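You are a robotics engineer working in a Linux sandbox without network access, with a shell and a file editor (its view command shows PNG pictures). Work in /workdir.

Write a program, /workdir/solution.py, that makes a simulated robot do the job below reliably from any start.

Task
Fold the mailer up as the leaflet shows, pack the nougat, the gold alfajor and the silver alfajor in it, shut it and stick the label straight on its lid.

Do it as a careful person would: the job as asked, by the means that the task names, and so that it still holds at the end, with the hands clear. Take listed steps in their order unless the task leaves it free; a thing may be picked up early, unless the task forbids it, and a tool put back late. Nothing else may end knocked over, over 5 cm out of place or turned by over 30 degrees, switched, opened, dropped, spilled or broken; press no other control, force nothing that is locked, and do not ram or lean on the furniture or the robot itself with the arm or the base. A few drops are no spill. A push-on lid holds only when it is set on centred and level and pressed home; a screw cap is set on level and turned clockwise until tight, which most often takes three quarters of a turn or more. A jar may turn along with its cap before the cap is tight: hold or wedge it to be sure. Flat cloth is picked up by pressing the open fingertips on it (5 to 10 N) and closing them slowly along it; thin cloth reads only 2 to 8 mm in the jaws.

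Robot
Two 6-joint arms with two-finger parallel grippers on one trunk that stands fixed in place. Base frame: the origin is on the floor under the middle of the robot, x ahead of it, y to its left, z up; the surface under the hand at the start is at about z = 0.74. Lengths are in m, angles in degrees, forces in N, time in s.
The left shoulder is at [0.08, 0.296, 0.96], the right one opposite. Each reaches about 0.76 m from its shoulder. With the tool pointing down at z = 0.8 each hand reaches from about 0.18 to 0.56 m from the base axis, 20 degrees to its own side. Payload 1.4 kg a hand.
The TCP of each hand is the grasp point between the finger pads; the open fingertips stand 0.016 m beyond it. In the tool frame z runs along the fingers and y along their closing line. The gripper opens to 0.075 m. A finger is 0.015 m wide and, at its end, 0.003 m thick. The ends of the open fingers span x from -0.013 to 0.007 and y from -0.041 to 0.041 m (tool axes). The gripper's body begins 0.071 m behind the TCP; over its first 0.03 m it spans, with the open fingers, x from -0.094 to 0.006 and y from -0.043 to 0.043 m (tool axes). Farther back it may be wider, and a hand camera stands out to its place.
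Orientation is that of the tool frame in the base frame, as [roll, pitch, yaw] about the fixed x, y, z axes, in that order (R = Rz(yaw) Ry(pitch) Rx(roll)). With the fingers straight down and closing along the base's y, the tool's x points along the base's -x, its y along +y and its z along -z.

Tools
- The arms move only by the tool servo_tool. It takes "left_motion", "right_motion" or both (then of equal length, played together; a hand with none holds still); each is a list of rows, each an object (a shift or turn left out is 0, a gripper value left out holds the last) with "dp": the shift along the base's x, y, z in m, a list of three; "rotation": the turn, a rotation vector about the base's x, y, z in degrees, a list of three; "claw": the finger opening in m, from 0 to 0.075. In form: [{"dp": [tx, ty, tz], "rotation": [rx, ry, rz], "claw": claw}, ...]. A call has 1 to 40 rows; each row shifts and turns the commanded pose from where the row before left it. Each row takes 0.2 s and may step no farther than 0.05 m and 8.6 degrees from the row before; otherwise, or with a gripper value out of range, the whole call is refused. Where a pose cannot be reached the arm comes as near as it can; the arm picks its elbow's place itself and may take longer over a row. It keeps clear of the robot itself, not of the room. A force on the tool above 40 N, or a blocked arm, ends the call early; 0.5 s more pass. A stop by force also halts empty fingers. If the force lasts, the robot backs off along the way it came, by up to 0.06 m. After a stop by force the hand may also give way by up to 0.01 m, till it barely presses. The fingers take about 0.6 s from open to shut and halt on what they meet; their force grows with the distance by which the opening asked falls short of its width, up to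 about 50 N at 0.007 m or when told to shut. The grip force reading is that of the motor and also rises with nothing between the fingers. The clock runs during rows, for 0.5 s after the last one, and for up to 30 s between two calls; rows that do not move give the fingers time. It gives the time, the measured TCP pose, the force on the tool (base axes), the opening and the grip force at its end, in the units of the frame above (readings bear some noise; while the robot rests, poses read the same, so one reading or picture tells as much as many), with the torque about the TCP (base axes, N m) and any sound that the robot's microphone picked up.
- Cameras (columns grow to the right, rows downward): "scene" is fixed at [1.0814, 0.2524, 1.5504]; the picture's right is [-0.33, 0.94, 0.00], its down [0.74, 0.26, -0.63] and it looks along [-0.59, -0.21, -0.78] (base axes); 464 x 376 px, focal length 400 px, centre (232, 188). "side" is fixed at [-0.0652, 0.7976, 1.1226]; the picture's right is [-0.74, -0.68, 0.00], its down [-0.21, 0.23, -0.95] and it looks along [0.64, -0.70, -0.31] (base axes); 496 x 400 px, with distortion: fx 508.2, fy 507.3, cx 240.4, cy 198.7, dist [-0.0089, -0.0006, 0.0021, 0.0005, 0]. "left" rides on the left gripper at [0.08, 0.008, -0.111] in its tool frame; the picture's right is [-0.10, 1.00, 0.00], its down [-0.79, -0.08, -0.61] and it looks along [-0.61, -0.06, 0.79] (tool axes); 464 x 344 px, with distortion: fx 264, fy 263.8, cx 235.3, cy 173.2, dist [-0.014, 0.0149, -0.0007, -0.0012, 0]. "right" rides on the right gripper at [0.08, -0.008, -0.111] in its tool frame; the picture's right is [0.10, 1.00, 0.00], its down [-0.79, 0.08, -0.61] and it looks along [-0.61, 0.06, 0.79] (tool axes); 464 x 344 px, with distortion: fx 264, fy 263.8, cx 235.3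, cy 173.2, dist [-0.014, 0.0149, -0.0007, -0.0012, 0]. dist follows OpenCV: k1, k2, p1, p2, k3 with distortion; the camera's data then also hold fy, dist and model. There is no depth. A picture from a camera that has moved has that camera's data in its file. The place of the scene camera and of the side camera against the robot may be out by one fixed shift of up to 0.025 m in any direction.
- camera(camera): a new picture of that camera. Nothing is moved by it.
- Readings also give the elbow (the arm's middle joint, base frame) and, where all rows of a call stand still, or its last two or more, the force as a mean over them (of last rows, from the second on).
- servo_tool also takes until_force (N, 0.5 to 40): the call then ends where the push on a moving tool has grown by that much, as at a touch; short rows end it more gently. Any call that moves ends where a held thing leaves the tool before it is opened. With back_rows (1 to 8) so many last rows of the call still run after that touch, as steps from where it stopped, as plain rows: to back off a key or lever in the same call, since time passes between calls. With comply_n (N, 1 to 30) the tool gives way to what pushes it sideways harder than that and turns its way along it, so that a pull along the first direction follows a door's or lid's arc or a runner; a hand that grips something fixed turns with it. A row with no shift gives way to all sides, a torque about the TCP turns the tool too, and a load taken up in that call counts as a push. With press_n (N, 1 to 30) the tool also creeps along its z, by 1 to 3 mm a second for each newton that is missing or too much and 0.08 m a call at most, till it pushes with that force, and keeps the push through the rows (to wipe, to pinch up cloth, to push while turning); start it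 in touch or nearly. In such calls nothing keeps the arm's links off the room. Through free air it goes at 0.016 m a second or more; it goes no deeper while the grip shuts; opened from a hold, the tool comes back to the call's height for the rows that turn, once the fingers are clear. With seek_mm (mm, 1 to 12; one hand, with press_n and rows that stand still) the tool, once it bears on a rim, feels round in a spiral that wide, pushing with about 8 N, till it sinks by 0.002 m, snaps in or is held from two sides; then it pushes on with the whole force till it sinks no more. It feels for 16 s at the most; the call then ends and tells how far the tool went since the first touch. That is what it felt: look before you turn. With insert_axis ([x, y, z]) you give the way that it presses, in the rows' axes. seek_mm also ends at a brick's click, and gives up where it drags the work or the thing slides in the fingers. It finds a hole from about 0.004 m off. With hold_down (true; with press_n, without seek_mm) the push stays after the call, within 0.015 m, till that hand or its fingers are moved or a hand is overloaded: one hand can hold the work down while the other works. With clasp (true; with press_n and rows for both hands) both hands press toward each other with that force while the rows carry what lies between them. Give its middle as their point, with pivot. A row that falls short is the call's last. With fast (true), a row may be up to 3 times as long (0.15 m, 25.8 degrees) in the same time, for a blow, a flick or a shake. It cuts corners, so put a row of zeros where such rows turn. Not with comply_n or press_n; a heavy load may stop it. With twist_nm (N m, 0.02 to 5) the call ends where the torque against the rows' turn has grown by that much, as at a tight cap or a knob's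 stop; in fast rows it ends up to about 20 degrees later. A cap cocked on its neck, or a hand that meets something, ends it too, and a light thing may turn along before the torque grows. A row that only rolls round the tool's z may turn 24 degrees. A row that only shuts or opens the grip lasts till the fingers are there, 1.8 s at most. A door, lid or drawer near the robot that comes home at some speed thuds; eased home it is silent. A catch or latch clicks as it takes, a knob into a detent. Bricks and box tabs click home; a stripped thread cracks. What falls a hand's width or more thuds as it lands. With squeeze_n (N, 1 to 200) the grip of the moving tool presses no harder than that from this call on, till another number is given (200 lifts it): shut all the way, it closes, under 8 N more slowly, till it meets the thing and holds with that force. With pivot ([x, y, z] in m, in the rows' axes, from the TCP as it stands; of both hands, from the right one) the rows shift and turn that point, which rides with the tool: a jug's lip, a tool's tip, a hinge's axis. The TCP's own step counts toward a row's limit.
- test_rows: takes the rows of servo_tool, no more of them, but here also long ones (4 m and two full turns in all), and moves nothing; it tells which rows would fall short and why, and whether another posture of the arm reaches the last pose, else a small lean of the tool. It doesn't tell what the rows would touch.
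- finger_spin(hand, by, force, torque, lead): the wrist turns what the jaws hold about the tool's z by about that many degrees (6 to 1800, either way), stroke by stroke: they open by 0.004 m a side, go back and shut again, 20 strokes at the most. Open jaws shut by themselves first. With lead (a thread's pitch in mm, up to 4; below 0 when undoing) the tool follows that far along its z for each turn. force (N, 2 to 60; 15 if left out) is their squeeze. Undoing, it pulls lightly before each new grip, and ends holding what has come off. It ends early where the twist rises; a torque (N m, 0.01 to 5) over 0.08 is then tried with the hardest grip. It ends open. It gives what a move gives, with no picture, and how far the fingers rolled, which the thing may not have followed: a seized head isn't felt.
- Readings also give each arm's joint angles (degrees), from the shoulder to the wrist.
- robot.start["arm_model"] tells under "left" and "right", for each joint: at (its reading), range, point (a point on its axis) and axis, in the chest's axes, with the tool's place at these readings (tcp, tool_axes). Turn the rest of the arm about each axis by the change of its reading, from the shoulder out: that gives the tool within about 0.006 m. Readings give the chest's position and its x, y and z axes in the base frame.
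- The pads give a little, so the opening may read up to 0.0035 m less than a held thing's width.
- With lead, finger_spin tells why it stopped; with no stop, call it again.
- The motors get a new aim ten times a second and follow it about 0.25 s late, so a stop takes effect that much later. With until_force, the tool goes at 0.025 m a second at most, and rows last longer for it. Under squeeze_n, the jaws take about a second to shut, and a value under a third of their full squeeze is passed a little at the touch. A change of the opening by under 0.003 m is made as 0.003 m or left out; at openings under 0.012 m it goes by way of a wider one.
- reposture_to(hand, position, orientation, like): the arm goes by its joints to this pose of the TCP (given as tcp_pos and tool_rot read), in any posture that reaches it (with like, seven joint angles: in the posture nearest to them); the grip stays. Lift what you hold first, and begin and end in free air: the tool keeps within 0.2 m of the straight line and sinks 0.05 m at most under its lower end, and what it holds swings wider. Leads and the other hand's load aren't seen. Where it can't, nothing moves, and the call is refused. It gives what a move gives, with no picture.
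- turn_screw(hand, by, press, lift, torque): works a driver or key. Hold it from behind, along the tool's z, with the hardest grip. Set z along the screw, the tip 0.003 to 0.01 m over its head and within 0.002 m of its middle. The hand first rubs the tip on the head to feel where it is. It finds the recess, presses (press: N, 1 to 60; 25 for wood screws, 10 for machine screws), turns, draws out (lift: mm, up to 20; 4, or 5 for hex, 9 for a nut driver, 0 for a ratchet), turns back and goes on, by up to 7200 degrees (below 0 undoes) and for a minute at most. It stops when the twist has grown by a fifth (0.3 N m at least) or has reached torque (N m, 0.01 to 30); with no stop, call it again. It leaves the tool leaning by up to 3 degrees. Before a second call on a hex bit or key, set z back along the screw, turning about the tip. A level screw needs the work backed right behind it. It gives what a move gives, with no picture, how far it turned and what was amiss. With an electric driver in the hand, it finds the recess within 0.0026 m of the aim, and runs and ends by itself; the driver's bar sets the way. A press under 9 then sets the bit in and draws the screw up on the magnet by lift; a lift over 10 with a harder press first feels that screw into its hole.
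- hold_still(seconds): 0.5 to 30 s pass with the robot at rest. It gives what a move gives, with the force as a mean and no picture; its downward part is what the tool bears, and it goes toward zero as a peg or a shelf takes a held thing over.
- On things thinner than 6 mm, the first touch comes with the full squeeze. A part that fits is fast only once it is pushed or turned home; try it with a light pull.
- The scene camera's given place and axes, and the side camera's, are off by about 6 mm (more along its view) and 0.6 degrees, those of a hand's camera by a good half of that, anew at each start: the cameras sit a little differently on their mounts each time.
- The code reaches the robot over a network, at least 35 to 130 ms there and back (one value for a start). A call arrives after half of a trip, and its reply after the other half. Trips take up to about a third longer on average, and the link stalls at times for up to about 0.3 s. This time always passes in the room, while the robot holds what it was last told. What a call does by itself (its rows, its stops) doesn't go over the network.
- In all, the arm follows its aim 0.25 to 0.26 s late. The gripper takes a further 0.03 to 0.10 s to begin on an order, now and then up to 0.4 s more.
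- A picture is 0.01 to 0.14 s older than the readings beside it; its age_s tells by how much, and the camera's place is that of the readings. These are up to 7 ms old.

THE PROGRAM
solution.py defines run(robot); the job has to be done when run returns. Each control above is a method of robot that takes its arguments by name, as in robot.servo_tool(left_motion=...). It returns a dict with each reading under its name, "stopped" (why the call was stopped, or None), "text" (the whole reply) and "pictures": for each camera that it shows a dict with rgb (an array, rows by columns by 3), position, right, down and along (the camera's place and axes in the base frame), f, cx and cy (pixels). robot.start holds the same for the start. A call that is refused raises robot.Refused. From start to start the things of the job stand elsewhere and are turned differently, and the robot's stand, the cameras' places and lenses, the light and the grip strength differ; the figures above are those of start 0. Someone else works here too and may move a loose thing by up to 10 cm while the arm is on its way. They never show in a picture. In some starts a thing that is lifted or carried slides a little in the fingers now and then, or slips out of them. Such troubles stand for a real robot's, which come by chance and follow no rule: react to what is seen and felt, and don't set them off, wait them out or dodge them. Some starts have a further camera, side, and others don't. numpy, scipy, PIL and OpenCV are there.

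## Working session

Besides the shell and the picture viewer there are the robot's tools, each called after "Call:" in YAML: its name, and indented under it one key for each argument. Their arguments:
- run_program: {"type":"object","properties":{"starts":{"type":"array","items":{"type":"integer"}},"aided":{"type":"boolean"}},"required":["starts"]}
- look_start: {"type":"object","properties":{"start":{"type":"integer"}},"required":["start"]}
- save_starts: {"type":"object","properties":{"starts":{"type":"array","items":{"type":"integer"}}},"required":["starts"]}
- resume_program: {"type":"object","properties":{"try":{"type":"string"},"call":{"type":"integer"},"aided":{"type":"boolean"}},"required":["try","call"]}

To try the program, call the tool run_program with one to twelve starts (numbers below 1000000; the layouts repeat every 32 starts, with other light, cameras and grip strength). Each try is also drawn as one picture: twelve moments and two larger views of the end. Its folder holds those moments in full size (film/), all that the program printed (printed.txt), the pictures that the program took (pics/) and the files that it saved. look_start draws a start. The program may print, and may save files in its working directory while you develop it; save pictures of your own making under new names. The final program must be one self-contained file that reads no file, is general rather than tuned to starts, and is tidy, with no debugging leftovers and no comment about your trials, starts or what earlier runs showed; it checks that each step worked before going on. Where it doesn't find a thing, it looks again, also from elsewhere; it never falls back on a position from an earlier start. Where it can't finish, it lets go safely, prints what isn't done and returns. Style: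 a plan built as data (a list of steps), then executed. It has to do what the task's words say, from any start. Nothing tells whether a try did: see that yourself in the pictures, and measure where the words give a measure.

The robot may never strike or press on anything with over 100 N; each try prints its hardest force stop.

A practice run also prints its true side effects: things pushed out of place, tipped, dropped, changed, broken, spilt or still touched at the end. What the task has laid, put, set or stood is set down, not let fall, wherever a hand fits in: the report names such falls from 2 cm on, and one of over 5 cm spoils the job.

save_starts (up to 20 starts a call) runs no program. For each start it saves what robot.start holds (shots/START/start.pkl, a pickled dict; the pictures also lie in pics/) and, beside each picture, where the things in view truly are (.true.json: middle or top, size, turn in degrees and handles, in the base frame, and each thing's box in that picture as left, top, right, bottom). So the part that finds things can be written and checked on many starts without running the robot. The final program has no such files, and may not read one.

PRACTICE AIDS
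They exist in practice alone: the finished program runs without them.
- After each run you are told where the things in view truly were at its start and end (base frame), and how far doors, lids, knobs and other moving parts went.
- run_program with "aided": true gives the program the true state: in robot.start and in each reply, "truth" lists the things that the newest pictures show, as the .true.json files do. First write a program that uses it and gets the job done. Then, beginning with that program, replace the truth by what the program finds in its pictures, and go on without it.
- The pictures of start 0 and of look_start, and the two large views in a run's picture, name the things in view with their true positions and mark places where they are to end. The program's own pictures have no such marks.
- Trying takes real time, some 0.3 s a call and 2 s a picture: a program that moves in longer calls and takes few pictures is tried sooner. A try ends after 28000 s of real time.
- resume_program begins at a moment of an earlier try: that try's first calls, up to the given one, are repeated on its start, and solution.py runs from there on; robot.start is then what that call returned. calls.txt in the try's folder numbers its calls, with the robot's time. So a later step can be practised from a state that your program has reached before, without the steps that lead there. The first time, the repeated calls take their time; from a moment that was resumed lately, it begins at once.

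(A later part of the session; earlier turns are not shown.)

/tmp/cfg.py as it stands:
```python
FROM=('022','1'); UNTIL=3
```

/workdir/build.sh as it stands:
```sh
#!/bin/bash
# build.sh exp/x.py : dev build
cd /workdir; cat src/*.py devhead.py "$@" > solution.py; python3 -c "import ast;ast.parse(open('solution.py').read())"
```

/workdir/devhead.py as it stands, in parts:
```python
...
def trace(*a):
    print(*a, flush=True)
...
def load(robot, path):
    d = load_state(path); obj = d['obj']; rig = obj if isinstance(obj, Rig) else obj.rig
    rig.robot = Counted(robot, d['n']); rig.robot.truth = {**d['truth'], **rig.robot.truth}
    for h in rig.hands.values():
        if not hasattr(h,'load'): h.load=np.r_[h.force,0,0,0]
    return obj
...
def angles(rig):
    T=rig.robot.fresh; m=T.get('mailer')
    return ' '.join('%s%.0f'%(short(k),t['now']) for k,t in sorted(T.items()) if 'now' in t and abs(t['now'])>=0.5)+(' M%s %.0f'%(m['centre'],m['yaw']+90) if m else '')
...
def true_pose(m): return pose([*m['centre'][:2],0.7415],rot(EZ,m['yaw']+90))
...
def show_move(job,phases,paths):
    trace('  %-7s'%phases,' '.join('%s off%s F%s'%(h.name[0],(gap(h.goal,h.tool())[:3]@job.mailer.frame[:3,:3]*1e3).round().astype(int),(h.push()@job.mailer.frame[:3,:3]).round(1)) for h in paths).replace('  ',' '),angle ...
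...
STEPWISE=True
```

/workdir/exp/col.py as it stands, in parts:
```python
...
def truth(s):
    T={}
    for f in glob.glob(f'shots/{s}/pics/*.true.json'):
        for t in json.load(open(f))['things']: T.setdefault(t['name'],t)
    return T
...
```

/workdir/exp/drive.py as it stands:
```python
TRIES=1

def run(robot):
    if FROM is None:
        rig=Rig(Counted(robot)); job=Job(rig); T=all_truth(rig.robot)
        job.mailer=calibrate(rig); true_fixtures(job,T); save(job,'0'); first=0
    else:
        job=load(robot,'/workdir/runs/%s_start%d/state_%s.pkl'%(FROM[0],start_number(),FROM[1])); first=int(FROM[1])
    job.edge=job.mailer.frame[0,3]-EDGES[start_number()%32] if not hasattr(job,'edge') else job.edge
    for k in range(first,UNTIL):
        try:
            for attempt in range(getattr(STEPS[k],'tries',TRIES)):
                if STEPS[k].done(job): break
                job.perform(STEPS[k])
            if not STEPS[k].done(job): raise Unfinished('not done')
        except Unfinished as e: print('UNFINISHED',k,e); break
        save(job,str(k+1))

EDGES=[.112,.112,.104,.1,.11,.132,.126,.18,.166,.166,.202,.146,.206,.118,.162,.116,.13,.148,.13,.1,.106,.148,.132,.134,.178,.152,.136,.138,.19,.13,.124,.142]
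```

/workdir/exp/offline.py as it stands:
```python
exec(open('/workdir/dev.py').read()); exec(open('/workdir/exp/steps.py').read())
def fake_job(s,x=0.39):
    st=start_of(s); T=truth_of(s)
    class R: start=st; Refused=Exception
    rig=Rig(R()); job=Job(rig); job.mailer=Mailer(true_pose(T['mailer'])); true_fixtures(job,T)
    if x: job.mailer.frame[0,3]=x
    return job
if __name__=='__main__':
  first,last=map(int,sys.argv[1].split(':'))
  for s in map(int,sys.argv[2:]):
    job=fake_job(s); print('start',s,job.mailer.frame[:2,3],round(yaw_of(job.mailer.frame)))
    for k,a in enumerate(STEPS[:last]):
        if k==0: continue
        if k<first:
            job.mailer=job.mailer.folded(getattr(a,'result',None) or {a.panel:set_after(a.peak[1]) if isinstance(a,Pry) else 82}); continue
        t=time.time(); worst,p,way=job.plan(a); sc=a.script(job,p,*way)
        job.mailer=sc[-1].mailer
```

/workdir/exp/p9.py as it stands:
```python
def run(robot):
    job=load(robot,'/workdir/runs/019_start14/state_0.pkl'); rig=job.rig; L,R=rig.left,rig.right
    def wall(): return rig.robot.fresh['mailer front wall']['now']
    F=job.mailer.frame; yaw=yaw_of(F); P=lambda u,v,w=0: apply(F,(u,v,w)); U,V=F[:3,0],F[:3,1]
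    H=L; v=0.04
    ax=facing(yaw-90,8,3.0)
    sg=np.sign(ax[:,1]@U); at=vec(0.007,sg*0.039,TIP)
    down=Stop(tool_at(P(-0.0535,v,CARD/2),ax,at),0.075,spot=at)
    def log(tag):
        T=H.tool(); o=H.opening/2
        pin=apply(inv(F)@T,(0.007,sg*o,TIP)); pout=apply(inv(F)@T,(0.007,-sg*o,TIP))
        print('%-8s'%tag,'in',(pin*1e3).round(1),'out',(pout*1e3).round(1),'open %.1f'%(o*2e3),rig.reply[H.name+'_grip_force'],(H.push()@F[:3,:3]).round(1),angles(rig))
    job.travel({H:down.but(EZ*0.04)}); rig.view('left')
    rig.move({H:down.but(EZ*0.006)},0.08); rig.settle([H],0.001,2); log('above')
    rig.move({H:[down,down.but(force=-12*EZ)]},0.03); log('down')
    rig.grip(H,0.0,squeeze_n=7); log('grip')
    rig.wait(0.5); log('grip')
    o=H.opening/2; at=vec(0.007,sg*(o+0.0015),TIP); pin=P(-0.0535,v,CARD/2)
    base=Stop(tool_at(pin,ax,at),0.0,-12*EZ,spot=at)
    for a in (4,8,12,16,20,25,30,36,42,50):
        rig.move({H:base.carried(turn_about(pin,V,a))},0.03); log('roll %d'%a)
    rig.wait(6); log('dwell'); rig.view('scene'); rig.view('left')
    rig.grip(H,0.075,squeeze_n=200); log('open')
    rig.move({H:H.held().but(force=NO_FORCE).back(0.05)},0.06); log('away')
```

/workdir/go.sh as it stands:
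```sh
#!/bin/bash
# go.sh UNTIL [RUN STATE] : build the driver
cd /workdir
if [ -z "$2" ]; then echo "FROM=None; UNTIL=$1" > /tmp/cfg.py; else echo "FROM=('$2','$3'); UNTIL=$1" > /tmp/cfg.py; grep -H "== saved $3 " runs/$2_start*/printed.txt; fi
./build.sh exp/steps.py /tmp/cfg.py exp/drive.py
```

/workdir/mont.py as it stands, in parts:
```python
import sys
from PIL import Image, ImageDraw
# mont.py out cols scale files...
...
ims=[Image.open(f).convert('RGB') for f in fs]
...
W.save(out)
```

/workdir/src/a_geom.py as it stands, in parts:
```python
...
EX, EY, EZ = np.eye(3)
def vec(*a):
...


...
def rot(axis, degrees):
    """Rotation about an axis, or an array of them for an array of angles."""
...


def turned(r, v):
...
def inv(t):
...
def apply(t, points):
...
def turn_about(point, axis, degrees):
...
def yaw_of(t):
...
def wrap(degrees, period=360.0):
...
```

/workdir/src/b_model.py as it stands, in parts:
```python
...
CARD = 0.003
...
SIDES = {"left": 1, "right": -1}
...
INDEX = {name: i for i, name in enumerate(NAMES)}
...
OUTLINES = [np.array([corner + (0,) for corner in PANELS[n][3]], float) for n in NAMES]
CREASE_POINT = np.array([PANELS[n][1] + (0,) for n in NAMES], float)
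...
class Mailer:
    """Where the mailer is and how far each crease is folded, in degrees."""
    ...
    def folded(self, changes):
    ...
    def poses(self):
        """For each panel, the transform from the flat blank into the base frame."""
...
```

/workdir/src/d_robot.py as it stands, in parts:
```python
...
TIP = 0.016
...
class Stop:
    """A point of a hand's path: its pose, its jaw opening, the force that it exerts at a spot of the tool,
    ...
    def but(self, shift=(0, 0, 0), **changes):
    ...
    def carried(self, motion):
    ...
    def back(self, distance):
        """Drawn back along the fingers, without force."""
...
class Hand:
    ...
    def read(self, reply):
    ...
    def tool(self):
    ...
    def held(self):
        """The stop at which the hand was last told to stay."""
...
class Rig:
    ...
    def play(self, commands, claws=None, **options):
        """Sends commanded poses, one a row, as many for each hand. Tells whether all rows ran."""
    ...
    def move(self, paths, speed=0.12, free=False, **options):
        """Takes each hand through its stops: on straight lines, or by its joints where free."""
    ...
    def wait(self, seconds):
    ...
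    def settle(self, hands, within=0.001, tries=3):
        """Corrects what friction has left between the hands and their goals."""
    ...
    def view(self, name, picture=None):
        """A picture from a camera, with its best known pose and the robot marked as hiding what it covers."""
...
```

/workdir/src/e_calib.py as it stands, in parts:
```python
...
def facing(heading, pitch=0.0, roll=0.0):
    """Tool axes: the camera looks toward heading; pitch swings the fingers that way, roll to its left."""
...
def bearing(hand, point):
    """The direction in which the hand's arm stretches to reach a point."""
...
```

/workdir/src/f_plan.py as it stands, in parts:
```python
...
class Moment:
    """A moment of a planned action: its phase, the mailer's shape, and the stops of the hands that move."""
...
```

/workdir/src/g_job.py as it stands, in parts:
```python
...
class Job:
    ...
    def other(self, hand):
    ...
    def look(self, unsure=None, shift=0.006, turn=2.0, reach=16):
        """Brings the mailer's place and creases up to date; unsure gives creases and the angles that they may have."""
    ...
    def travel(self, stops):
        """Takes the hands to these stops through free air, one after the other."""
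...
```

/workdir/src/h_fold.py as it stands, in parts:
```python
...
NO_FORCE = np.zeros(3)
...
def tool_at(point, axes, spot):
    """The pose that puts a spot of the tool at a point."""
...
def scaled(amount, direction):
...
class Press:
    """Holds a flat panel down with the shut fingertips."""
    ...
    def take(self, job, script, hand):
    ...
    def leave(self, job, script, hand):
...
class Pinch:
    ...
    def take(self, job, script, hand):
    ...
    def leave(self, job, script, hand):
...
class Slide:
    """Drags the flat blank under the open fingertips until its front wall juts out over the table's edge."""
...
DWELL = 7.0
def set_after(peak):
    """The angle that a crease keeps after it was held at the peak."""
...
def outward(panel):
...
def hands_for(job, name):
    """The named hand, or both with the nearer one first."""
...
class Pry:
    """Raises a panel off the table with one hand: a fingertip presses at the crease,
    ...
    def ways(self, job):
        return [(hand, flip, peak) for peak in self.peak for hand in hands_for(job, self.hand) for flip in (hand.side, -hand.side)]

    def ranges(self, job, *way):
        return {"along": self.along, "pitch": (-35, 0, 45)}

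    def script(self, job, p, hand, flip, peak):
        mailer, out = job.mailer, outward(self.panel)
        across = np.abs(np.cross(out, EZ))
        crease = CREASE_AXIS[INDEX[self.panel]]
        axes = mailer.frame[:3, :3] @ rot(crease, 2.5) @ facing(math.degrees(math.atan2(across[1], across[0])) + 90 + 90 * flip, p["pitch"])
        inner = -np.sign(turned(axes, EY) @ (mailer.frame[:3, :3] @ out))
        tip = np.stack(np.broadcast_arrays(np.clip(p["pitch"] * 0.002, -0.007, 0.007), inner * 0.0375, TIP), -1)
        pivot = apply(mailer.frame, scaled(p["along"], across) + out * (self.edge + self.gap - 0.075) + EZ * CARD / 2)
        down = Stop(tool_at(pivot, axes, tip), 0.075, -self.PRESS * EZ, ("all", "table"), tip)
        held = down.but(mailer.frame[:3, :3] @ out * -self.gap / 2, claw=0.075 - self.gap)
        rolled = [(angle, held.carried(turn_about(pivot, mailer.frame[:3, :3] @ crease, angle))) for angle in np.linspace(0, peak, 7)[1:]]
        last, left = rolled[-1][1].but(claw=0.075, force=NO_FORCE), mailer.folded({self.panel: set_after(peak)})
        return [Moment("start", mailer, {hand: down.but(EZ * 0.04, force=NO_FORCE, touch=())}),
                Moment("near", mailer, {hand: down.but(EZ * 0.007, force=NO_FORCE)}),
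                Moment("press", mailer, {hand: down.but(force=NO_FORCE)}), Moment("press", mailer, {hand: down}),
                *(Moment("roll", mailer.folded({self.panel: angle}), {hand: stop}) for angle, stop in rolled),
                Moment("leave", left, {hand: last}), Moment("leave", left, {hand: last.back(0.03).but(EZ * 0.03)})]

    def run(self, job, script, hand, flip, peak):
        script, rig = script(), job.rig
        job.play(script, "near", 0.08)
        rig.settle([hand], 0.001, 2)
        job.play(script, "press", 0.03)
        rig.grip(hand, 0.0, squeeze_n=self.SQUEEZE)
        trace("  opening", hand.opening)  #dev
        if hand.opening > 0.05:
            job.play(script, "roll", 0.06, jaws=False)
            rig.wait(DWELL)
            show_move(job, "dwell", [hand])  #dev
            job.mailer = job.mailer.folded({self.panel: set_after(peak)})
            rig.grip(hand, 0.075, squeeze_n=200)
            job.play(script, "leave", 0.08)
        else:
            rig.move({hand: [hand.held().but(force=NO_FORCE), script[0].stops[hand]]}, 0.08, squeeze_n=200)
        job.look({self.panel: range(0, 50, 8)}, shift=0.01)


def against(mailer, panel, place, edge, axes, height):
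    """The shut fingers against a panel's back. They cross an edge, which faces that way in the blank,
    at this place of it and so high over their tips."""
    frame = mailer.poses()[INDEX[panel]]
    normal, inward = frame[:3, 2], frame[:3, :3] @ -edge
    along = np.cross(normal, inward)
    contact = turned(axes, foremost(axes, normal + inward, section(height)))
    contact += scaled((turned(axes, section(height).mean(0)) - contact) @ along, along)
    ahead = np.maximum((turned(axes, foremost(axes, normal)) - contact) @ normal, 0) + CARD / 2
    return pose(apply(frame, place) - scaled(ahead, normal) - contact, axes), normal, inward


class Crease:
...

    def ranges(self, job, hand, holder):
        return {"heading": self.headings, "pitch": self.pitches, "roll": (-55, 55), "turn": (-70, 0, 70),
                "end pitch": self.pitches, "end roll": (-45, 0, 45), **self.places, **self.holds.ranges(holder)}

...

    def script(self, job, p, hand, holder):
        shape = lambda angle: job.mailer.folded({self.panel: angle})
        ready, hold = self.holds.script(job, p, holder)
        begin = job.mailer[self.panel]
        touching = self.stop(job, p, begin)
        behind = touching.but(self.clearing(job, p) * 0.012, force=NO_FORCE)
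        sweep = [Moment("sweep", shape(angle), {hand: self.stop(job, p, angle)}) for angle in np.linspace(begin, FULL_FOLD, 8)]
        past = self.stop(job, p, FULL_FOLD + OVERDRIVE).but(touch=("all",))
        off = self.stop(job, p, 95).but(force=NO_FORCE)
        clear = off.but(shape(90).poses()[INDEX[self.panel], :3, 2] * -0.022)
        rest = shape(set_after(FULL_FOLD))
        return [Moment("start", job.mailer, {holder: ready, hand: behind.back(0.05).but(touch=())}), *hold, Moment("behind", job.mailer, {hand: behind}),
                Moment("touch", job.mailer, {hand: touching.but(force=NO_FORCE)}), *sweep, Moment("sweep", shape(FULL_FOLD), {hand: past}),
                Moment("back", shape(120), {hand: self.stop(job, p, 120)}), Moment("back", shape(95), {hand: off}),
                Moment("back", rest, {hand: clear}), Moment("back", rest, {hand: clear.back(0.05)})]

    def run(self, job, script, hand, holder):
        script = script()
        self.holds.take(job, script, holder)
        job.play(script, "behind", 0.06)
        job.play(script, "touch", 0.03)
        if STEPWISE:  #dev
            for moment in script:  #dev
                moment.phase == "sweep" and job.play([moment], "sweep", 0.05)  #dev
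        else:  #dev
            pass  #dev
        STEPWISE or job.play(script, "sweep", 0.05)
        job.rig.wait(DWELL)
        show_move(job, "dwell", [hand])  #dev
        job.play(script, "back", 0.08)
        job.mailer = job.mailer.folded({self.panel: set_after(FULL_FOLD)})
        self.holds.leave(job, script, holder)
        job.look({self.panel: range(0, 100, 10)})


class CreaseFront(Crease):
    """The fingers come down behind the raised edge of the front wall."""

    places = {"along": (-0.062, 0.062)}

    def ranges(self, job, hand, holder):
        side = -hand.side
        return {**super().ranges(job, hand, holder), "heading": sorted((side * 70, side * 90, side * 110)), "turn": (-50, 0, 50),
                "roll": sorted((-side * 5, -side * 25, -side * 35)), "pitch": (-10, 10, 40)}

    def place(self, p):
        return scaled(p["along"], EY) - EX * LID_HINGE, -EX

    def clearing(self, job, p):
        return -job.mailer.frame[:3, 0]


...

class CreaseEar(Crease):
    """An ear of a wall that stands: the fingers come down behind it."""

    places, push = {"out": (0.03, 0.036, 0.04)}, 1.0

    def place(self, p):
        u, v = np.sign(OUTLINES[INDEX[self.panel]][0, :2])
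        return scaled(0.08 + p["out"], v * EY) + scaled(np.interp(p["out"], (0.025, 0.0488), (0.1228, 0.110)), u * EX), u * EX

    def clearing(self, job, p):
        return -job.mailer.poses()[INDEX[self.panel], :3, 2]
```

View /workdir/start0/pics/000_scene.png

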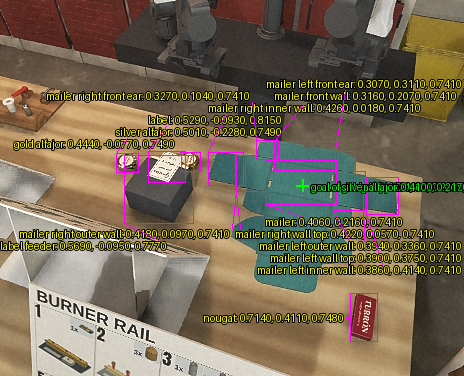

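```bash
cd /workdir
python3 - <<'E'
import re
s=open('src/h_fold.py').read()
i=s.index('def against(mailer'); open('exp/old_crease.py','w').write(s[i:])
s=s[:i]
s=s.replace('rot(crease, 2.5)','rot(crease, -3.3)').replace('"pitch": (-35, 0, 45)}','"pitch": (-25, 0, 28)}')
s=s.replace('''            rig.move({hand: [hand.held().but(force=NO_FORCE), script[0].stops[hand]]}, 0.08, squeeze_n=200)''','''            rig.move({hand: [hand.held().but(force=NO_FORCE, claw=0.0), script[0].stops[hand]]}, 0.08, squeeze_n=200)''')
s+='''def pinching(shape, panel, u, v, aim, flip):
    """The tool's pose with the fingers on either face of a panel. Their tips are at (u, v) of the blank, and they point along aim in it."""
    axes = rot(EZ, aim) @ np.array([flip * EY, flip * EZ, EX]).T
    return shape.poses()[INDEX[panel]] @ tool_at(np.stack(np.broadcast_arrays(u, v, 0.0), -1), axes, EZ * TIP)


def shapes_between(one, other, step=22.0):
    count = max(1, math.ceil(np.abs(other.angles - one.angles).sum() / step))
    return [Mailer(one.frame, one.angles + (other.angles - one.angles) * k / count) for k in range(1, count + 1)]


class Carry:
    """Pinches a raised panel and carries it round until the creases have the angles of the peak, then eases it back.
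    The other hand holds the mailer."""

    MARGIN, STEEP = 0.011, 45.0

    def __init__(self, panel, hand, spot, aims, peak, holds, enough):
        self.panel, self.hand, self.spot, self.aims, self.peak, self.holds, self.enough = panel, hand, spot, aims, peak, holds, enough
        self.crease = next(iter(peak))

    def done(self, job):
        return job.mailer[self.crease] > self.enough

    def ways(self, job):
        return [(hand, job.other(hand), flip) for hand in hands_for(job, self.hand) for flip in (1, -1)]

    def ranges(self, job, hand, holder, flip):
        return {"u": self.spot[0], "v": self.spot[1], "aim": self.aims, **self.holds.ranges(holder)}

    def taken(self, mailer):
        """The shape once the jaws are shut: they lift a low panel into their own plane."""
        normal = mailer.poses()[INDEX[self.panel], :3, 2]
        return mailer.folded({self.panel: mailer[self.panel] + max(0.0, self.STEEP - math.degrees(math.acos(normal[2])))})

    def rest(self, mailer):
        return mailer.folded({name: max(set_after(angle), min(mailer[name], angle)) for name, angle in self.peak.items()})

    def script(self, job, p, hand, holder, flip):
        mailer, taken, rest = job.mailer, self.taken(job.mailer), self.rest(job.mailer)
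        peak = mailer.folded(self.peak)
        grip = lambda shape: Stop(pinching(shape, self.panel, p["u"], p["v"], p["aim"], flip), 0.0, touch=(self.panel,))
        ready, hold = self.holds.script(job, p, holder)
        out, normal = outward(self.panel), taken.poses()[INDEX[self.panel], :3, 2]
        length = (OUTLINES[INDEX[self.panel]] - CREASE_POINT[INDEX[self.panel]]).dot(out).max()
        lag = length * math.sin(math.radians(taken[self.panel] - mailer[self.panel]))
        around = grip(taken).but(normal * -0.75 * lag, claw=0.5 * lag + 2 * self.MARGIN + CARD, touch=(self.panel, "table"))
        loose = grip(rest).but(claw=2 * self.MARGIN)
        return [Moment("start", mailer, {holder: ready, hand: around.back(0.055)}), *hold, Moment("around", mailer, {hand: around}),
                Moment("shut", taken, {hand: grip(taken)}),
                *(Moment("fold", shape, {hand: grip(shape)}) for shape in shapes_between(taken, peak)),
                *(Moment("ease", shape, {hand: grip(shape)}) for shape in shapes_between(peak, rest, 35)),
                Moment("open", rest, {hand: loose}), Moment("leave", rest, {hand: loose.back(0.05)})]

    def run(self, job, script, hand, holder, flip):
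        script, rig = script(), job.rig
        self.holds.take(job, script, holder)
        job.play(script, "around", 0.06)
        job.play(script, "shut", 0.03)
        rig.grip(hand, 0.0)
        trace("  opening", hand.opening)  #dev
        for moment in script * STEPWISE:  #dev
            moment.phase == "fold" and job.play([moment], "fold", 0.08)  #dev
        STEPWISE or job.play(script, "fold", 0.08)
        rig.wait(DWELL)
        show_move(job, "dwell", [hand])  #dev
        job.play(script, "ease", 0.1)
        rig.grip(hand, 2 * self.MARGIN)
        job.play(script, "leave", 0.08)
        job.mailer = self.rest(job.mailer)
        self.holds.leave(job, script, holder)
        job.look({self.crease: range(0, 100, 10)})
'''
open('src/h_fold.py','w').write(s)
E
cat > exp/steps.py <<'E'
def span(side,*values): return sorted(SIDES[side]*v for v in values)
def ON_STRIP(side): return Press("base",(-0.04,0.04),span(side,0.0,0.22))
ON_BASE=Press("base",(-0.03,0.04),(-0.15,0.15))
def OTHER(side): return "left" if side=="right" else "right"
def front_ear(side): return Carry(side+" front ear",side,((-0.108,-0.102,-0.095),span(side,0.1,0.11,0.118)),span(side,-55,0,15),{side+" front ear":140},ON_STRIP(OTHER(side)),72)
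def back_ear(side): return [Pry(side+" back ear",None,0.1288,(0.075,0.085,0.098),0.008,(60,52),18),
   Carry(side+" back ear",None,((0.075,0.088,0.105),span(side,0.1,0.105,0.112)),span(side,-135,-90,-45),{side+" back ear":140},ON_BASE,72)]
STEPS=[Slide(),
       Pry("front",None,0.1264,(-0.06,0.06),0.008,(60,52,44),16),
       Carry("front",None,((-0.105,-0.1,-0.09),(-0.07,0.07)),(-55,0,55),{"front":140},ON_BASE,72),
       front_ear("left"),front_ear("right"),*back_ear("right"),*back_ear("left"),
       ]
TRIES=1
E
sed -i 's/getattr(a,.result.,None) or {a.panel:set_after(a.peak\[1\]) if isinstance(a,Pry) else 82}); continue/{a.panel:set_after(a.peak[1])}) if isinstance(a,Pry) else a.rest(job.mailer); continue/' exp/offline.py
sed -n '/^class Pry/,/^    def run/p' src/h_fold.py | head -5; time python3 exp/offline.py 1:9 14 2>&1 | cut -c1-260
```

```text
class Pry:
    """Raises a panel off the table with one hand: a fingertip presses at the crease,
    the other finger's pad grips the panel's edge, and the hand rolls over. Part of the bend stays."""

    SQUEEZE, PRESS = 7.0, 12.0
start 14 [0.39  0.097] 5
PLAN Pry front ['left', 1, 44] cost 0.18 worst 0.06 9 along=-0.0122 pitch=22.2 call 0
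PLAN Carry front ['right', 'left', -1] cost 13.72 worst 2.46 4 u=-0.09 v=-0.0138 aim=48.6 hold u=-0.00703 hold v=0.145 hold heading=-34.2 hold pitch=16.7 hold roll=-19.1 call 0
  key start ['left', 'right'] [(0.0, 0), (0.0, 0), (0.0, 0), (2.46, 0), (0.0, 0), (0.0, 0), (0.0, 0)] []
PLAN Carry left front ear ['left', 'right', -1] cost 1.33 worst 0.25 2 u=-0.104 v=0.113 aim=-9.97 hold u=0.0103 hold v=-0.188 hold heading=72.4 hold pitch=10.8 hold roll=0.173 call 0
PLAN Carry right front ear ['right', 'left', 1] cost 12.76 worst 1.86 2 u=-0.0985 v=-0.118 aim=11.1 hold u=-0.028 hold v=0.158 hold heading=46.2 hold pitch=9.93 hold roll=1.83 call 0
  key start ['left', 'right'] [(0.0, 0), (0.0, 0), (1.74, 5), (0.0, 0), (0.0, 0), (0.0, 0), (0.0, 0)] []
  key around ['right'] [(1.86, 5), (0.0, 0), (0.0, 0), (0.0, 0), (0.0, 0)] []
  key shut ['right'] [(1.86, 5), (0.0, 0), (0.0, 0), (0.25, 15), (0.0, 0)] []
PLAN Pry right back ear ['left', -1, 60] cost 0.15 worst 0.17 2 along=0.0866 pitch=11.7 call 0
PLAN Carry right back ear ['right', 'left', 1] cost 35.61 worst 4.19 4 u=0.075 v=-0.1 aim=45 hold u=0.0128 hold v=0.15 hold heading=3.36 hold pitch=8.82 hold roll=-10.3 call 0
  key fold ['right'] [(4.19, 2), (0.0, 0), (0.0, 0), (1.59, 51), (0.16, 28)] ['r:front']
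PLAN Pry left back ear ['left', -1, 52] cost 3.65 worst 1.07 8 along=0.0897 pitch=18.1 call 0
  key leave ['left'] [(1.07, 3), (0.0, 0), (0.0, 0)] []
PLAN Carry left back ear ['left', 'right', -1] cost 2.07 worst 0.61 2 u=0.102 v=0.105 aim=-70.1 hold u=-0.03 hold v=-0.128 hold heading=128 hold pitch=33 hold roll=-13.1 call 0
real	1m3.763s
user	1m1.124s
sys	0m2.686s
```

```bash
cd /workdir; python3 - <<'E'
s=open('src/h_fold.py').read()
old=open('exp/old_crease.py').read()
i=old.index('class CreaseFront'); j=old.index('class CreaseEar')
new='''class CreaseFlat(Crease):
    """A panel whose crease lies on the table: the fingers lean, and get under its raised edge."""

    def __init__(self, panel, hand, edge, along, holds):
        super().__init__(panel, hand, holds)
        self.edge, self.places = edge, {"along": along}

    def ways(self, job):
        return [(*hands, flip) for hands in super().ways(job) for flip in flips(job, hands[0], self.panel)]

    def ranges(self, job, hand, holder, flip):
        heading = crease_heading(self.panel, flip)
        return {**super().ranges(job, hand, holder), "heading": (heading - 20, heading, heading + 20), "turn": (-50, 0, 50),
                "roll": sorted((-flip * 10, -flip * 30, -flip * 40)), "pitch": (-20, 10, 40)}

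    def place(self, p):
        out = outward(self.panel)
        return scaled(p["along"], np.abs(np.cross(out, EZ))) + out * self.edge, out

    def clearing(self, job, p):
        return job.mailer.frame[:3, :3] @ outward(self.panel)


'''
old=old[:i]+new+old[j:]
old=old.replace("def ranges(self, job, hand, holder):\n        return {\"heading\": self.headings","def ranges(self, job, hand, holder, *_):\n        return {\"heading\": self.headings").replace("def script(self, job, p, hand, holder):","def script(self, job, p, hand, holder, *_):").replace("def run(self, job, script, hand, holder):","def run(self, job, script, hand, holder, *_):")
old=old.replace('''        if STEPWISE:  #dev
            for moment in script:  #dev
                moment.phase == "sweep" and job.play([moment], "sweep", 0.05)  #dev
        else:  #dev
            pass  #dev
''','''        for moment in script * STEPWISE:  #dev
            moment.phase == "sweep" and job.play([moment], "sweep", 0.05)  #dev
''')
k=s.index('def pinching(')
s=s[:k]+old+"\n\n"+s[k:]
s=s.replace('''class Pry:''','''def crease_heading(panel, flip):
    """The heading along a crease of the flat blank, with the panel on the hand's left (flip 1) or right."""
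    out = outward(panel)
    return wrap(math.degrees(math.atan2(out[1], out[0])) - 90 * flip)


def flips(job, hand, panel):
    """The flips that the hand's wrist can turn to, the easier one first."""
    turn = {flip: abs(wrap(yaw_of(job.mailer.frame) + crease_heading(panel, flip) - bearing(hand, job.mailer.frame[:3, 3]))) for flip in (1, -1)}
    return sorted((flip for flip in turn if turn[flip] < 130), key=turn.get)


class Pry:''')
s=s.replace("for flip in (hand.side, -hand.side)]","for flip in flips(job, hand, self.panel)]")
s=s.replace("facing(math.degrees(math.atan2(across[1], across[0])) + 90 + 90 * flip, p[\"pitch\"])","facing(crease_heading(self.panel, flip), p[\"pitch\"])")
s=s.replace("        inner = -np.sign(turned(axes, EY) @ (mailer.frame[:3, :3] @ out))\n","").replace("inner * 0.0375","-flip * 0.0375")
open('src/h_fold.py','w').write(s)
E
cat > exp/steps.py <<'E'
def span(side,*values): return sorted(SIDES[side]*v for v in values)
def ON_STRIP(side): return Press("base",(-0.04,0.04),span(side,0.0,0.22))
ON_BASE=Press("base",(-0.03,0.04),(-0.15,0.15))
def OTHER(side): return "left" if side=="right" else "right"
def front_ear(side): return CreaseEar(side+" front ear",side,ON_STRIP(OTHER(side)))
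def back_ear(side): return [Pry(side+" back ear",None,0.1288,(0.075,0.085,0.098),0.008,(60,52),18),
   CreaseFlat(side+" back ear",side,0.1288,(0.075,0.085,0.098),ON_BASE)]
STEPS=[Slide(),
       Pry("front",None,0.1264,(-0.06,0.06),0.008,(60,52,44),16),
       CreaseFlat("front",None,0.1264,(-0.062,0.062),ON_BASE),
       front_ear("left"),front_ear("right"),*back_ear("right"),*back_ear("left"),
       ]
TRIES=1
E
sed -i 's/else a.rest(job.mailer); continue/else a.rest(job.mailer) if hasattr(a,"rest") else job.mailer.folded({a.panel:82}); continue/' exp/offline.py
time python3 exp/offline.py 1:9 14 2>&1 | cut -c1-260
```

```text
start 14 [0.39  0.097] 5
PLAN Pry front ['left', -1, 44] cost 0.18 worst 0.06 7 along=-0.0134 pitch=22.3 call 0
PLAN CreaseFlat front ['left', 'right', -1] cost 2.61 worst 0.77 3 heading=-70.1 pitch=-20 roll=10.6 turn=-19.9 end pitch=-3.16 end roll=28.2 along=-0.0127 hold u=0.0256 hold v=-0.15 hold heading=19.5 hold pitch=12 hold roll=20.7 call 0
  key start ['right', 'left'] [(0.0, 0), (0.0, 0), (0.0, 0), (0.71, 0), (0.0, 0), (0.0, 0), (0.0, 0)] []
  key behind ['left'] [(0.0, 0), (0.77, 0), (0.0, 0), (0.0, 0), (0.0, 0)] []
PLAN CreaseEar left front ear ['left', 'right'] cost 0.04 worst 0.03 1 heading=56 pitch=6.41 roll=-11.8 turn=-8.07 end pitch=12.5 end roll=-6.42 out=0.0365 hold u=-0.00672 hold v=-0.155 hold heading=-23.2 hold pitch=6.72 hold roll=1.98 call 0
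PLAN CreaseEar right front ear ['right', 'left'] cost 0.11 worst 0.16 1 heading=50 pitch=26.4 roll=-3.73 turn=-9 end pitch=11.8 end roll=-3.9 out=0.0354 hold u=-0.0355 hold v=0.156 hold heading=9.4 hold pitch=9.17 hold roll=1.57 call 0
PLAN Pry right back ear ['left', -1, 60] cost 0.15 worst 0.18 1 along=0.0862 pitch=11.6 call 0
PLAN CreaseFlat right back ear ['right', 'left', -1] cost 0.15 worst 0.10 1 heading=-6.59 pitch=16.6 roll=24.2 turn=8.34 end pitch=17.8 end roll=19.7 along=0.0839 hold u=0.0291 hold v=0.0598 hold heading=9.17 hold pitch=10.8 hold roll=4.77 call 0
PLAN Pry left back ear ['left', 1, 52] cost 3.65 worst 1.08 4 along=0.0899 pitch=18.1 call 0
  key leave ['left'] [(1.08, 3), (0.0, 0), (0.0, 0)] []
PLAN CreaseFlat left back ear ['left', 'right', 1] cost 0.02 worst 0.00 1 heading=3.96 pitch=8.57 roll=-29.8 turn=-0.694 end pitch=14.3 end roll=-1.24 along=0.0865 hold u=0.00521 hold v=-0.142 hold heading=-30.3 hold pitch=7.22 hold roll=1.85 call 0
real	0m39.025s
user	0m37.700s
sys	0m1.479s
```

```bash
cd /workdir; ./go.sh 5 022 1
```

```text
runs/022_start14/printed.txt:== saved 1 call 47 sim 75 real 41
```

Call:
resume_program:
  try: "022_start14"
  call: 47
  aided: true

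```text
start 14: the program ran to its end; ended at 112 s after 14 calls; force stops 0; side effects: none; picture: runs/027_start14/film.png
truly, at the start (base frame, m): mailer middle [0.456, 0.097, 0.741], turned -85.0 degrees; nougat middle [0.643, 0.29, 0.748], turned -30.0 degrees; mailer inside top [0.46, 0.097, 0.743], turned -85.0 degrees; gold alfajor middle [0.465, -0.243, 0.749], turned -52.0 degrees; silver alfajor middle [0.514, -0.333, 0.749], turned 104.0 degrees; label middle [0.549, -0.16, 0.815], turned -93.0 degrees; mailer front wall middle [0.366, 0.089, 0.741], turned to -0.0 degrees (shut 90.0, open 0.0); mailer left front ear middle [0.358, 0.193, 0.741], turned to -0.0 degrees (shut 90.0, open 0.0); mailer right inner wall middle [0.473, -0.102, 0.741], turned to 0.0 degrees (shut 90.0, open 0.0); mailer left outer wall middle [0.445, 0.216, 0.741], turned to -0.0 degrees (shut 90.0, open 0.0); mailer right front ear middle [0.376, -0.015, 0.741], turned to -0.0 degrees (shut 90.0, open 0.0); mailer right wall top middle [0.469, -0.063, 0.741], turned to 0.0 degrees (shut 90.0, open 0.0); mailer left wall top middle [0.442, 0.256, 0.741], turned to 0.0 degrees (shut 90.0, open 0.0); mailer right outer wall middle [0.466, -0.023, 0.741], turned to -0.0 degrees (shut 90.0, open 0.0); mailer left inner wall middle [0.439, 0.295, 0.741], turned to 0.0 degrees (shut 90.0, open 0.0); label feeder middle [0.59, -0.163, 0.777], turned -93.0 degrees
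truly, at the end (base frame, m): mailer middle [0.395, 0.1, 0.742], turned -86.0 degrees; nougat middle [0.643, 0.29, 0.748], turned -30.0 degrees; mailer inside top [0.399, 0.1, 0.743], turned -86.0 degrees; gold alfajor middle [0.465, -0.243, 0.749], turned -52.0 degrees; silver alfajor middle [0.514, -0.333, 0.749], turned 104.0 degrees; label middle [0.549, -0.16, 0.815], turned -93.0 degrees; mailer left front ear middle [0.299, 0.198, 0.742], turned to 0.1 degrees (shut 90.0, open 0.0); mailer left outer wall middle [0.387, 0.22, 0.742], turned to 0.0 degrees (shut 90.0, open 0.0); mailer front wall middle [0.305, 0.094, 0.741], turned to 0.0 degrees (shut 90.0, open 0.0); mailer left wall top middle [0.384, 0.26, 0.742], turned to 0.0 degrees (shut 90.0, open 0.0); mailer left inner wall middle [0.381, 0.299, 0.742], turned to 0.1 degrees (shut 90.0, open 0.0); mailer left back ear middle [0.477, 0.21, 0.742], turned to 0.1 degrees (shut 90.0, open 0.0); mailer back wall middle [0.485, 0.106, 0.742], turned to -0.0 degrees (shut 90.0, open 0.0); mailer right front ear middle [0.313, -0.01, 0.742], turned to 0.0 degrees (shut 90.0, open 0.0); mailer right outer wall middle [0.403, -0.02, 0.742], turned to 0.0 degrees (shut 90.0, open 0.0); mailer right back ear middle [0.491, 0.003, 0.742], turned to 0.0 degrees (shut 90.0, open 0.0)
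truly, parts that move: mailer front wall turns from 90 (shut) to 0 (open) degrees: -0 at the start, -0 to 0.4 on the way, 0 at the end; mailer left front ear turns from 90 (shut) to 0 (open) degrees: -0 at the start, -0 to 0.1 on the way, 0.1 at the end; mailer right inner wall turns from 90 (shut) to 0 (open) degrees: 0 at the start, 0 to 0 on the way, 0 at the end; mailer left outer wall turns from 90 (shut) to 0 (open) degrees: -0 at the start, -0 to -0 on the way, 0 at the end; mailer right front ear turns from 90 (shut) to 0 (open) degrees: -0 at the start, -0 to -0 on the way, 0 at the end; mailer right wall top turns from 90 (shut) to 0 (open) degrees: 0 at the start, 0 to 0 on the way, -0 at the end; mailer left wall top turns from 90 (shut) to 0 (open) degrees: 0 at the start, 0 to 0 on the way, 0 at the end; mailer right outer wall turns from 90 (shut) to 0 (open) degrees: -0 at the start, -0 to 0.2 on the way, 0 at the end
PLAN Pry front ['left', 1, 52] cost 0.48 worst 0.48 5 along=0.0529 pitch=-25 call 47
  look [(291, 313), (87, 90), (37, 133)] err -1.7 -0.0 0.0
  near    l off[0 0 1] F[ 0.2 -1.2 -1.8]  M[0.392, 0.101, 0.741] 3
  press   l off[-5 3 -2] F[ -0.2 -1.2 -12.5]  M[0.392, 0.101, 0.741] 3
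  opening 0.0634
  roll    l off[ 2  5 -23] F[ 0.5 1.3 -4.2]  M[0.385, 0.102, 0.742] 4
  dwell   l off[ 2  5 -23] F[ 0.5 1.2 -4.5]  M[0.385, 0.102, 0.742] 4
  leave   l off[-1 0 0] F[ 0.4 0.2 -0. ]  M[0.395, 0.1, 0.742] 4
  look [(170, 185), (71, 75), (38, 131)] err -1.8 -0.0 -0.5 f 3/0
UNFINISHED 1 not done
```

```bash
cd /workdir; cat > exp/p10.py <<'E'
def run(robot):
    job=load(robot,'/workdir/runs/022_start14/state_1.pkl'); rig=job.rig; L,R=rig.left,rig.right
    H=L
    for flip,pitch,tilt,gp,sq,press in CFG:
        T=rig.robot.truth['mailer']; job.mailer.frame=F=job.to_mine@true_pose(T); yaw=yaw_of(F); U,V=F[:3,0],F[:3,1]
        axes=F[:3,:3]@rot(EY,tilt)@facing(crease_heading('front',flip),pitch)
        tip=vec(np.clip(pitch*0.002,-0.007,0.007),-flip*0.0375,TIP)
        pivot=apply(F,(-(0.1264+gp-0.075),0.0,CARD/2))
        down=Stop(tool_at(pivot,axes,tip),0.075,-press*EZ,spot=tip)
        job.travel({H:down.but(EZ*0.03,force=NO_FORCE)}); rig.view('left')
        rig.move({H:down.but(EZ*0.007,force=NO_FORCE)},0.08); rig.settle([H],0.001,2)
        rig.move({H:[down.but(force=NO_FORCE),down]},0.03)
        z=apply(inv(F)@H.tool(),[tip,tip*(1,-1,1)])[:,2]*1e3
        rig.grip(H,0.0,squeeze_n=sq)
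        out='flip %d pitch %d tilt %.1f gap %.0f sq %d press %d: z %s open %.1f'%(flip,pitch,tilt,gp*1e3,sq,press,z.round(1),H.opening*1e3)
        held=down.but(U*gp/2)
        if H.opening>0.05:
          for a in (6,14):
            rig.move({H:held.carried(turn_about(pivot,V,a))},0.05,jaws=False); out+=' | %.1f %.1f %s'%(H.opening*1e3,rig.reply['left_grip_force'],angles(rig).split('M')[0])
            if H.opening<0.05: break
        print(out)
        rig.move({H:[H.held().but(force=NO_FORCE),H.held().but(EZ*0.02,force=NO_FORCE,claw=0.075)]},0.08,squeeze_n=200)
CFG=[(-1,8,-3.3,.005,7,12),(-1,22,-3.3,.005,7,12),(-1,35,-3.3,.005,7,12),(1,-8,-3.3,.005,7,12),(1,-22,-3.3,.005,7,12),(-1,0,-3.3,.005,7,12),(-1,22,-6,.005,7,12),(-1,22,-1,.005,7,12),(-1,22,-3.3,.005,12,16)]
E
./build.sh exp/p10.py
```

```text
(no output)
```

Call:
resume_program:
  try: "022_start14"
  call: 47
  aided: true

```text
start 14: the program ran to its end; ended at 247 s after 78 calls; force stops 0; side effects: none; picture: runs/028_start14/film.png
truly, at the start (base frame, m): mailer middle [0.456, 0.097, 0.741], turned -85.0 degrees; nougat middle [0.643, 0.29, 0.748], turned -30.0 degrees; mailer inside top [0.46, 0.097, 0.743], turned -85.0 degrees; gold alfajor middle [0.465, -0.243, 0.749], turned -52.0 degrees; silver alfajor middle [0.514, -0.333, 0.749], turned 104.0 degrees; label middle [0.549, -0.16, 0.815], turned -93.0 degrees; mailer front wall middle [0.366, 0.089, 0.741], turned to -0.0 degrees (shut 90.0, open 0.0); mailer left front ear middle [0.358, 0.193, 0.741], turned to -0.0 degrees (shut 90.0, open 0.0); mailer right inner wall middle [0.473, -0.102, 0.741], turned to 0.0 degrees (shut 90.0, open 0.0); mailer left outer wall middle [0.445, 0.216, 0.741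], turned to -0.0 degrees (shut 90.0, open 0.0); mailer right front ear middle [0.376, -0.015, 0.741], turned to -0.0 degrees (shut 90.0, open 0.0); mailer right wall top middle [0.469, -0.063, 0.741], turned to 0.0 degrees (shut 90.0, open 0.0); mailer left wall top middle [0.442, 0.256, 0.741], turned to 0.0 degrees (shut 90.0, open 0.0); mailer right outer wall middle [0.466, -0.023, 0.741], turned to -0.0 degrees (shut 90.0, open 0.0); mailer left inner wall middle [0.439, 0.295, 0.741], turned to 0.0 degrees (shut 90.0, open 0.0); label feeder middle [0.59, -0.163, 0.777], turned -93.0 degrees
truly, at the end (base frame, m): mailer middle [0.332, 0.102, 0.742], turned -89.0 degrees; nougat middle [0.643, 0.29, 0.748], turned -30.0 degrees; mailer inside top [0.336, 0.103, 0.743], turned -89.0 degrees; gold alfajor middle [0.465, -0.243, 0.749], turned -52.0 degrees; silver alfajor middle [0.514, -0.333, 0.749], turned 104.0 degrees; label middle [0.549, -0.16, 0.815], turned -93.0 degrees; mailer front wall middle [0.242, 0.102, 0.741], turned to -0.9 degrees (shut 90.0, open 0.0); mailer left front ear middle [0.242, 0.206, 0.741], turned to 1.0 degrees (shut 90.0, open 0.0); mailer right front ear middle [0.244, -0.002, 0.741], turned to 0.8 degrees (shut 90.0, open 0.0); mailer left outer wall middle [0.331, 0.222, 0.742], turned to 0.0 degrees (shut 90.0, open 0.0); mailer right outer wall middle [0.333, -0.018, 0.742], turned to 0.0 degrees (shut 90.0, open 0.0); mailer left wall top middle [0.33, 0.262, 0.742], turned to 0.0 degrees (shut 90.0, open 0.0); mailer back wall middle [0.423, 0.103, 0.742], turned to -0.3 degrees (shut 90.0, open 0.0); mailer right wall top middle [0.334, -0.057, 0.742], turned to -0.0 degrees (shut 90.0, open 0.0); mailer left back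 ear middle [0.42, 0.207, 0.742], turned to 0.4 degrees (shut 90.0, open 0.0); mailer right back ear middle [0.422, -0.001, 0.742], turned to 0.1 degrees (shut 90.0, open 0.0)
truly, parts that move: mailer front wall turns from 90 (shut) to 0 (open) degrees: -0 at the start, -3.5 to 14.6 on the way, -0.9 at the end; mailer left front ear turns from 90 (shut) to 0 (open) degrees: -0 at the start, -0 to 1.2 on the way, 1 at the end; mailer right inner wall turns from 90 (shut) to 0 (open) degrees: 0 at the start, 0 to 0 on the way, -0 at the end; mailer left outer wall turns from 90 (shut) to 0 (open) degrees: -0 at the start, -0.1 to 0.3 on the way, 0 at the end; mailer right front ear turns from 90 (shut) to 0 (open) degrees: -0 at the start, -0 to 0.9 on the way, 0.8 at the end; mailer right wall top turns from 90 (shut) to 0 (open) degrees: 0 at the start, 0 to 0 on the way, -0 at the end; mailer left wall top turns from 90 (shut) to 0 (open) degrees: 0 at the start, 0 to 0 on the way, 0 at the end; mailer right outer wall turns from 90 (shut) to 0 (open) degrees: -0 at the start, -0.2 to 0.1 on the way, 0 at the end
 0.6  
miss left 0.0389 [ 28.  12. 145.  17.  80. 114.]
miss left 0.0389 [ 28.  18. 146.  10.  80. 114.]
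miss left 0.0389 [ 28.  20. 147.   8.  80. 114.]
miss left 0.0389 [ 28.  20. 147.   8.  80. 114.]
flip 1 pitch -8 tilt -3.3 gap 5 sq 7 press 12: z [ 0.3 -1.3] open 14.2
miss left 0.0294 [ 23.   9. 158.   1.  69. 114.]
miss left 0.0294 [ 23.  17. 159.  -8.  69. 114.]
miss left 0.0294 [ 23.  20. 159. -11.  69. 114.]
miss left 0.0294 [ 23.  20. 159. -11.  69. 114.]
   [88 servo_tool] left hand out of reach, approached as far as the arm can: row 6 (row 6: the arm would meet the robot's body; short by 0.007 m and 1.0 degrees)
cut short None ["left hand out of reach, approached as far as the arm can: row 6 (row 6: the arm would meet the robot's body; short by 0.007 m and 1.0 degrees)"]
flip 1 pitch -22 tilt -3.3 gap 5 sq 7 press 12: z [ 2.8 -0.7] open 0.0
   [95 servo_tool] left hand out of reach, approached as far as the arm can: row 5 (row 5: the arm would meet the robot's body; short by 0.008 m and 2.0 degrees)
cut short None ["left hand out of reach, approached as far as the arm can: row 5 (row 5: the arm would meet the robot's body; short by 0.008 m and 2.0 degrees)"]
flip -1 pitch 0 tilt -3.3 gap 5 sq 7 press 12: z [ 3.8 -0.2] open 0.0
flip -1 pitch 22 tilt -6.0 gap 5 sq 7 press 12: z [ 0.6 -6.5] open 65.3 | 65.3 6.1 f7 Lfe1 Rfe1  | 65.3 6.9 f15 Lfe1 Rfe1 
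flip -1 pitch 22 tilt -1.0 gap 5 sq 7 press 12: z [0.7 0.2] open 0.0
   [116 servo_tool] left hand out of reach, approached as far as the arm can: row 14 (row 14: the arm would meet the robot's body; short by 0.006 m and 1.0 degrees)
cut short None ["left hand out of reach, approached as far as the arm can: row 14 (row 14: the arm would meet the robot's body; short by 0.006 m and 1.0 degrees)"]
   [119 servo_tool] left hand out of reach, approached as far as the arm can: row 2 (row 2: the arm would meet the robot's body; short by 0.01 m and 2.0 degrees)
cut short None ["left hand out of reach, approached as far as the arm can: row 2 (row 2: the arm would meet the robot's body; short by 0.01 m and 2.0 degrees)"]
   [122 servo_tool] left hand out of reach, approached as far as the arm can: row 1 (row 1: the arm would meet the robot's body; short by 0.004 m and 0.0 degrees)
cut short None ["left hand out of reach, approached as far as the arm can: row 1 (row 1: the arm would meet the robot's body; short by 0.004 m and 0.0 degrees)"]
flip -1 pitch 22 tilt -3.3 gap 5 sq 12 press 16: z [20.8 15.9] open 0.0
```

```bash
cd /workdir; head -12 runs/028_start14/printed.txt | cut -c1-200; ls runs/028_start14/pics | head -20; python3 mont.py v/a.png 3 1 $(ls runs/028_start14/pics/*left.png | head -6)
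```

```text
flip -1 pitch 8 tilt -3.3 gap 5 sq 7 press 12: z [ 1.4 -2. ] open 68.6 | 68.6 8.6 f6  | 68.6 9.0 f14 
flip -1 pitch 22 tilt -3.3 gap 5 sq 7 press 12: z [ 0.5 -3.1] open 70.0 | 56.8 0.7   | 29.7 0.5  
flip -1 pitch 35 tilt -3.3 gap 5 sq 7 press 12: z [ 0.1 -2.9] open 58.1 | 42.2 0.6  
miss left 0.0389 [ 28.  12. 145.  17.  80. 114.]
miss left 0.0389 [ 28.  18. 146.  10.  80. 114.]
miss left 0.0389 [ 28.  20. 147.   8.  80. 114.]
miss left 0.0389 [ 28.  20. 147.   8.  80. 114.]
flip 1 pitch -8 tilt -3.3 gap 5 sq 7 press 12: z [ 0.3 -1.3] open 14.2
miss left 0.0294 [ 23.   9. 158.   1.  69. 114.]
miss left 0.0294 [ 23.  17. 159.  -8.  69. 114.]
miss left 0.0294 [ 23.  20. 159. -11.  69. 114.]
miss left 0.0294 [ 23.  20. 159. -11.  69. 114.]
062_right.json
062_right.png
064_left.json
064_left.png
077_left.json
077_left.png
090_left.json
090_left.png
101_left.json
101_left.png
108_left.json
108_left.png
120_left.json
120_left.png
128_left.json
128_left.png
140_left.json
140_left.png
149_left.json
149_left.png
```

View /workdir/v/a.png

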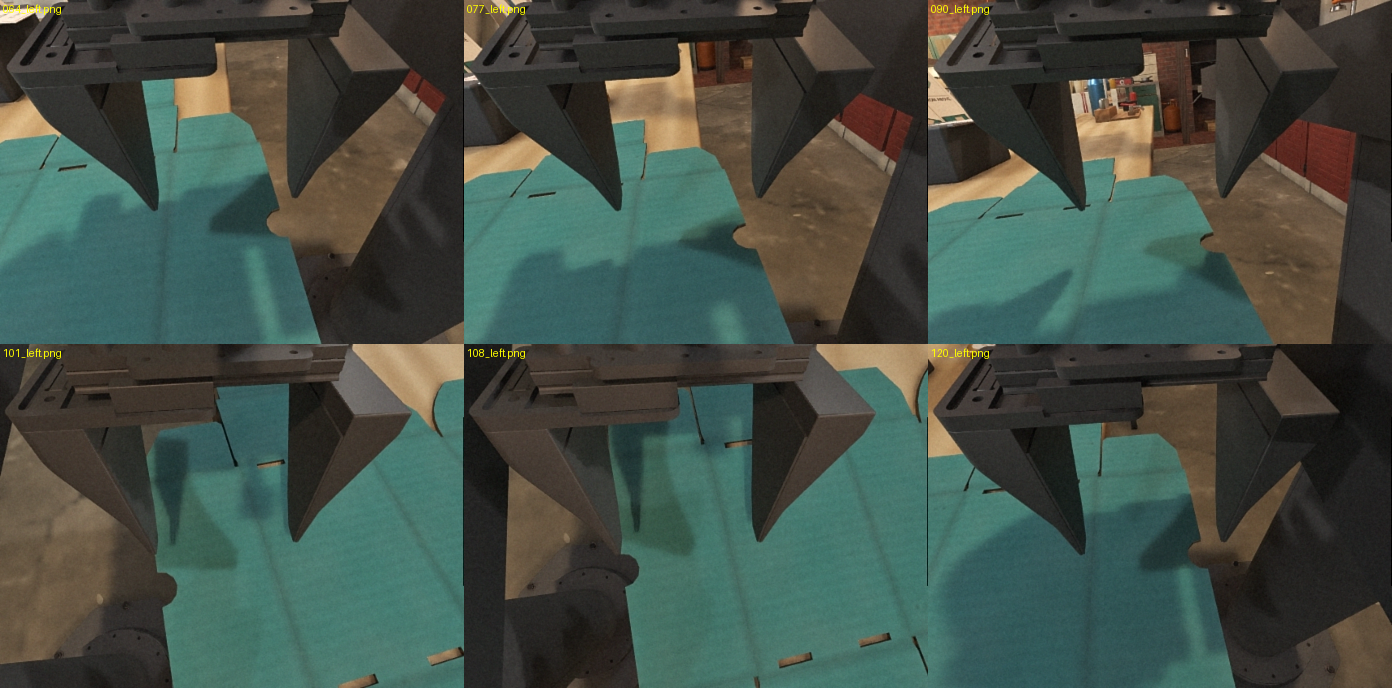

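```bash
cd /workdir; python3 - <<'E'
s=open('exp/p10.py').read()
s=s.replace("022_start14/state_1","019_start14/state_0").replace("0.075),0.0,CARD/2))","0.075),0.04,CARD/2))").replace("rig.grip(H,0.0,squeeze_n=sq)","rig.move({H:down.but(U*gp/2)},0.03,jaws=False,rest=0) if 0 else None; rig.grip(H,0.056,squeeze_n=sq)").replace("H.opening>0.05","H.opening>0.058").replace("H.opening<0.05","H.opening<0.058").replace("; rig.view('left')","; rig.view('scene')")
s=s[:s.index('CFG=[')]+"CFG=[(-1,8,-3.3,.005,7,12),(-1,22,-3.3,.005,7,12),(-1,35,-3.3,.005,7,12),(-1,0,-3.3,.005,7,12),(-1,-15,-3.3,.005,7,12),(-1,22,-6,.005,7,12),(-1,8,-6,.005,7,12),(-1,22,-3.3,.005,12,16),(-1,8,-1,.005,7,12)]\n"
open('exp/p10.py','w').write(s)
E
./build.sh exp/p10.py
```

```text
(no output)
```

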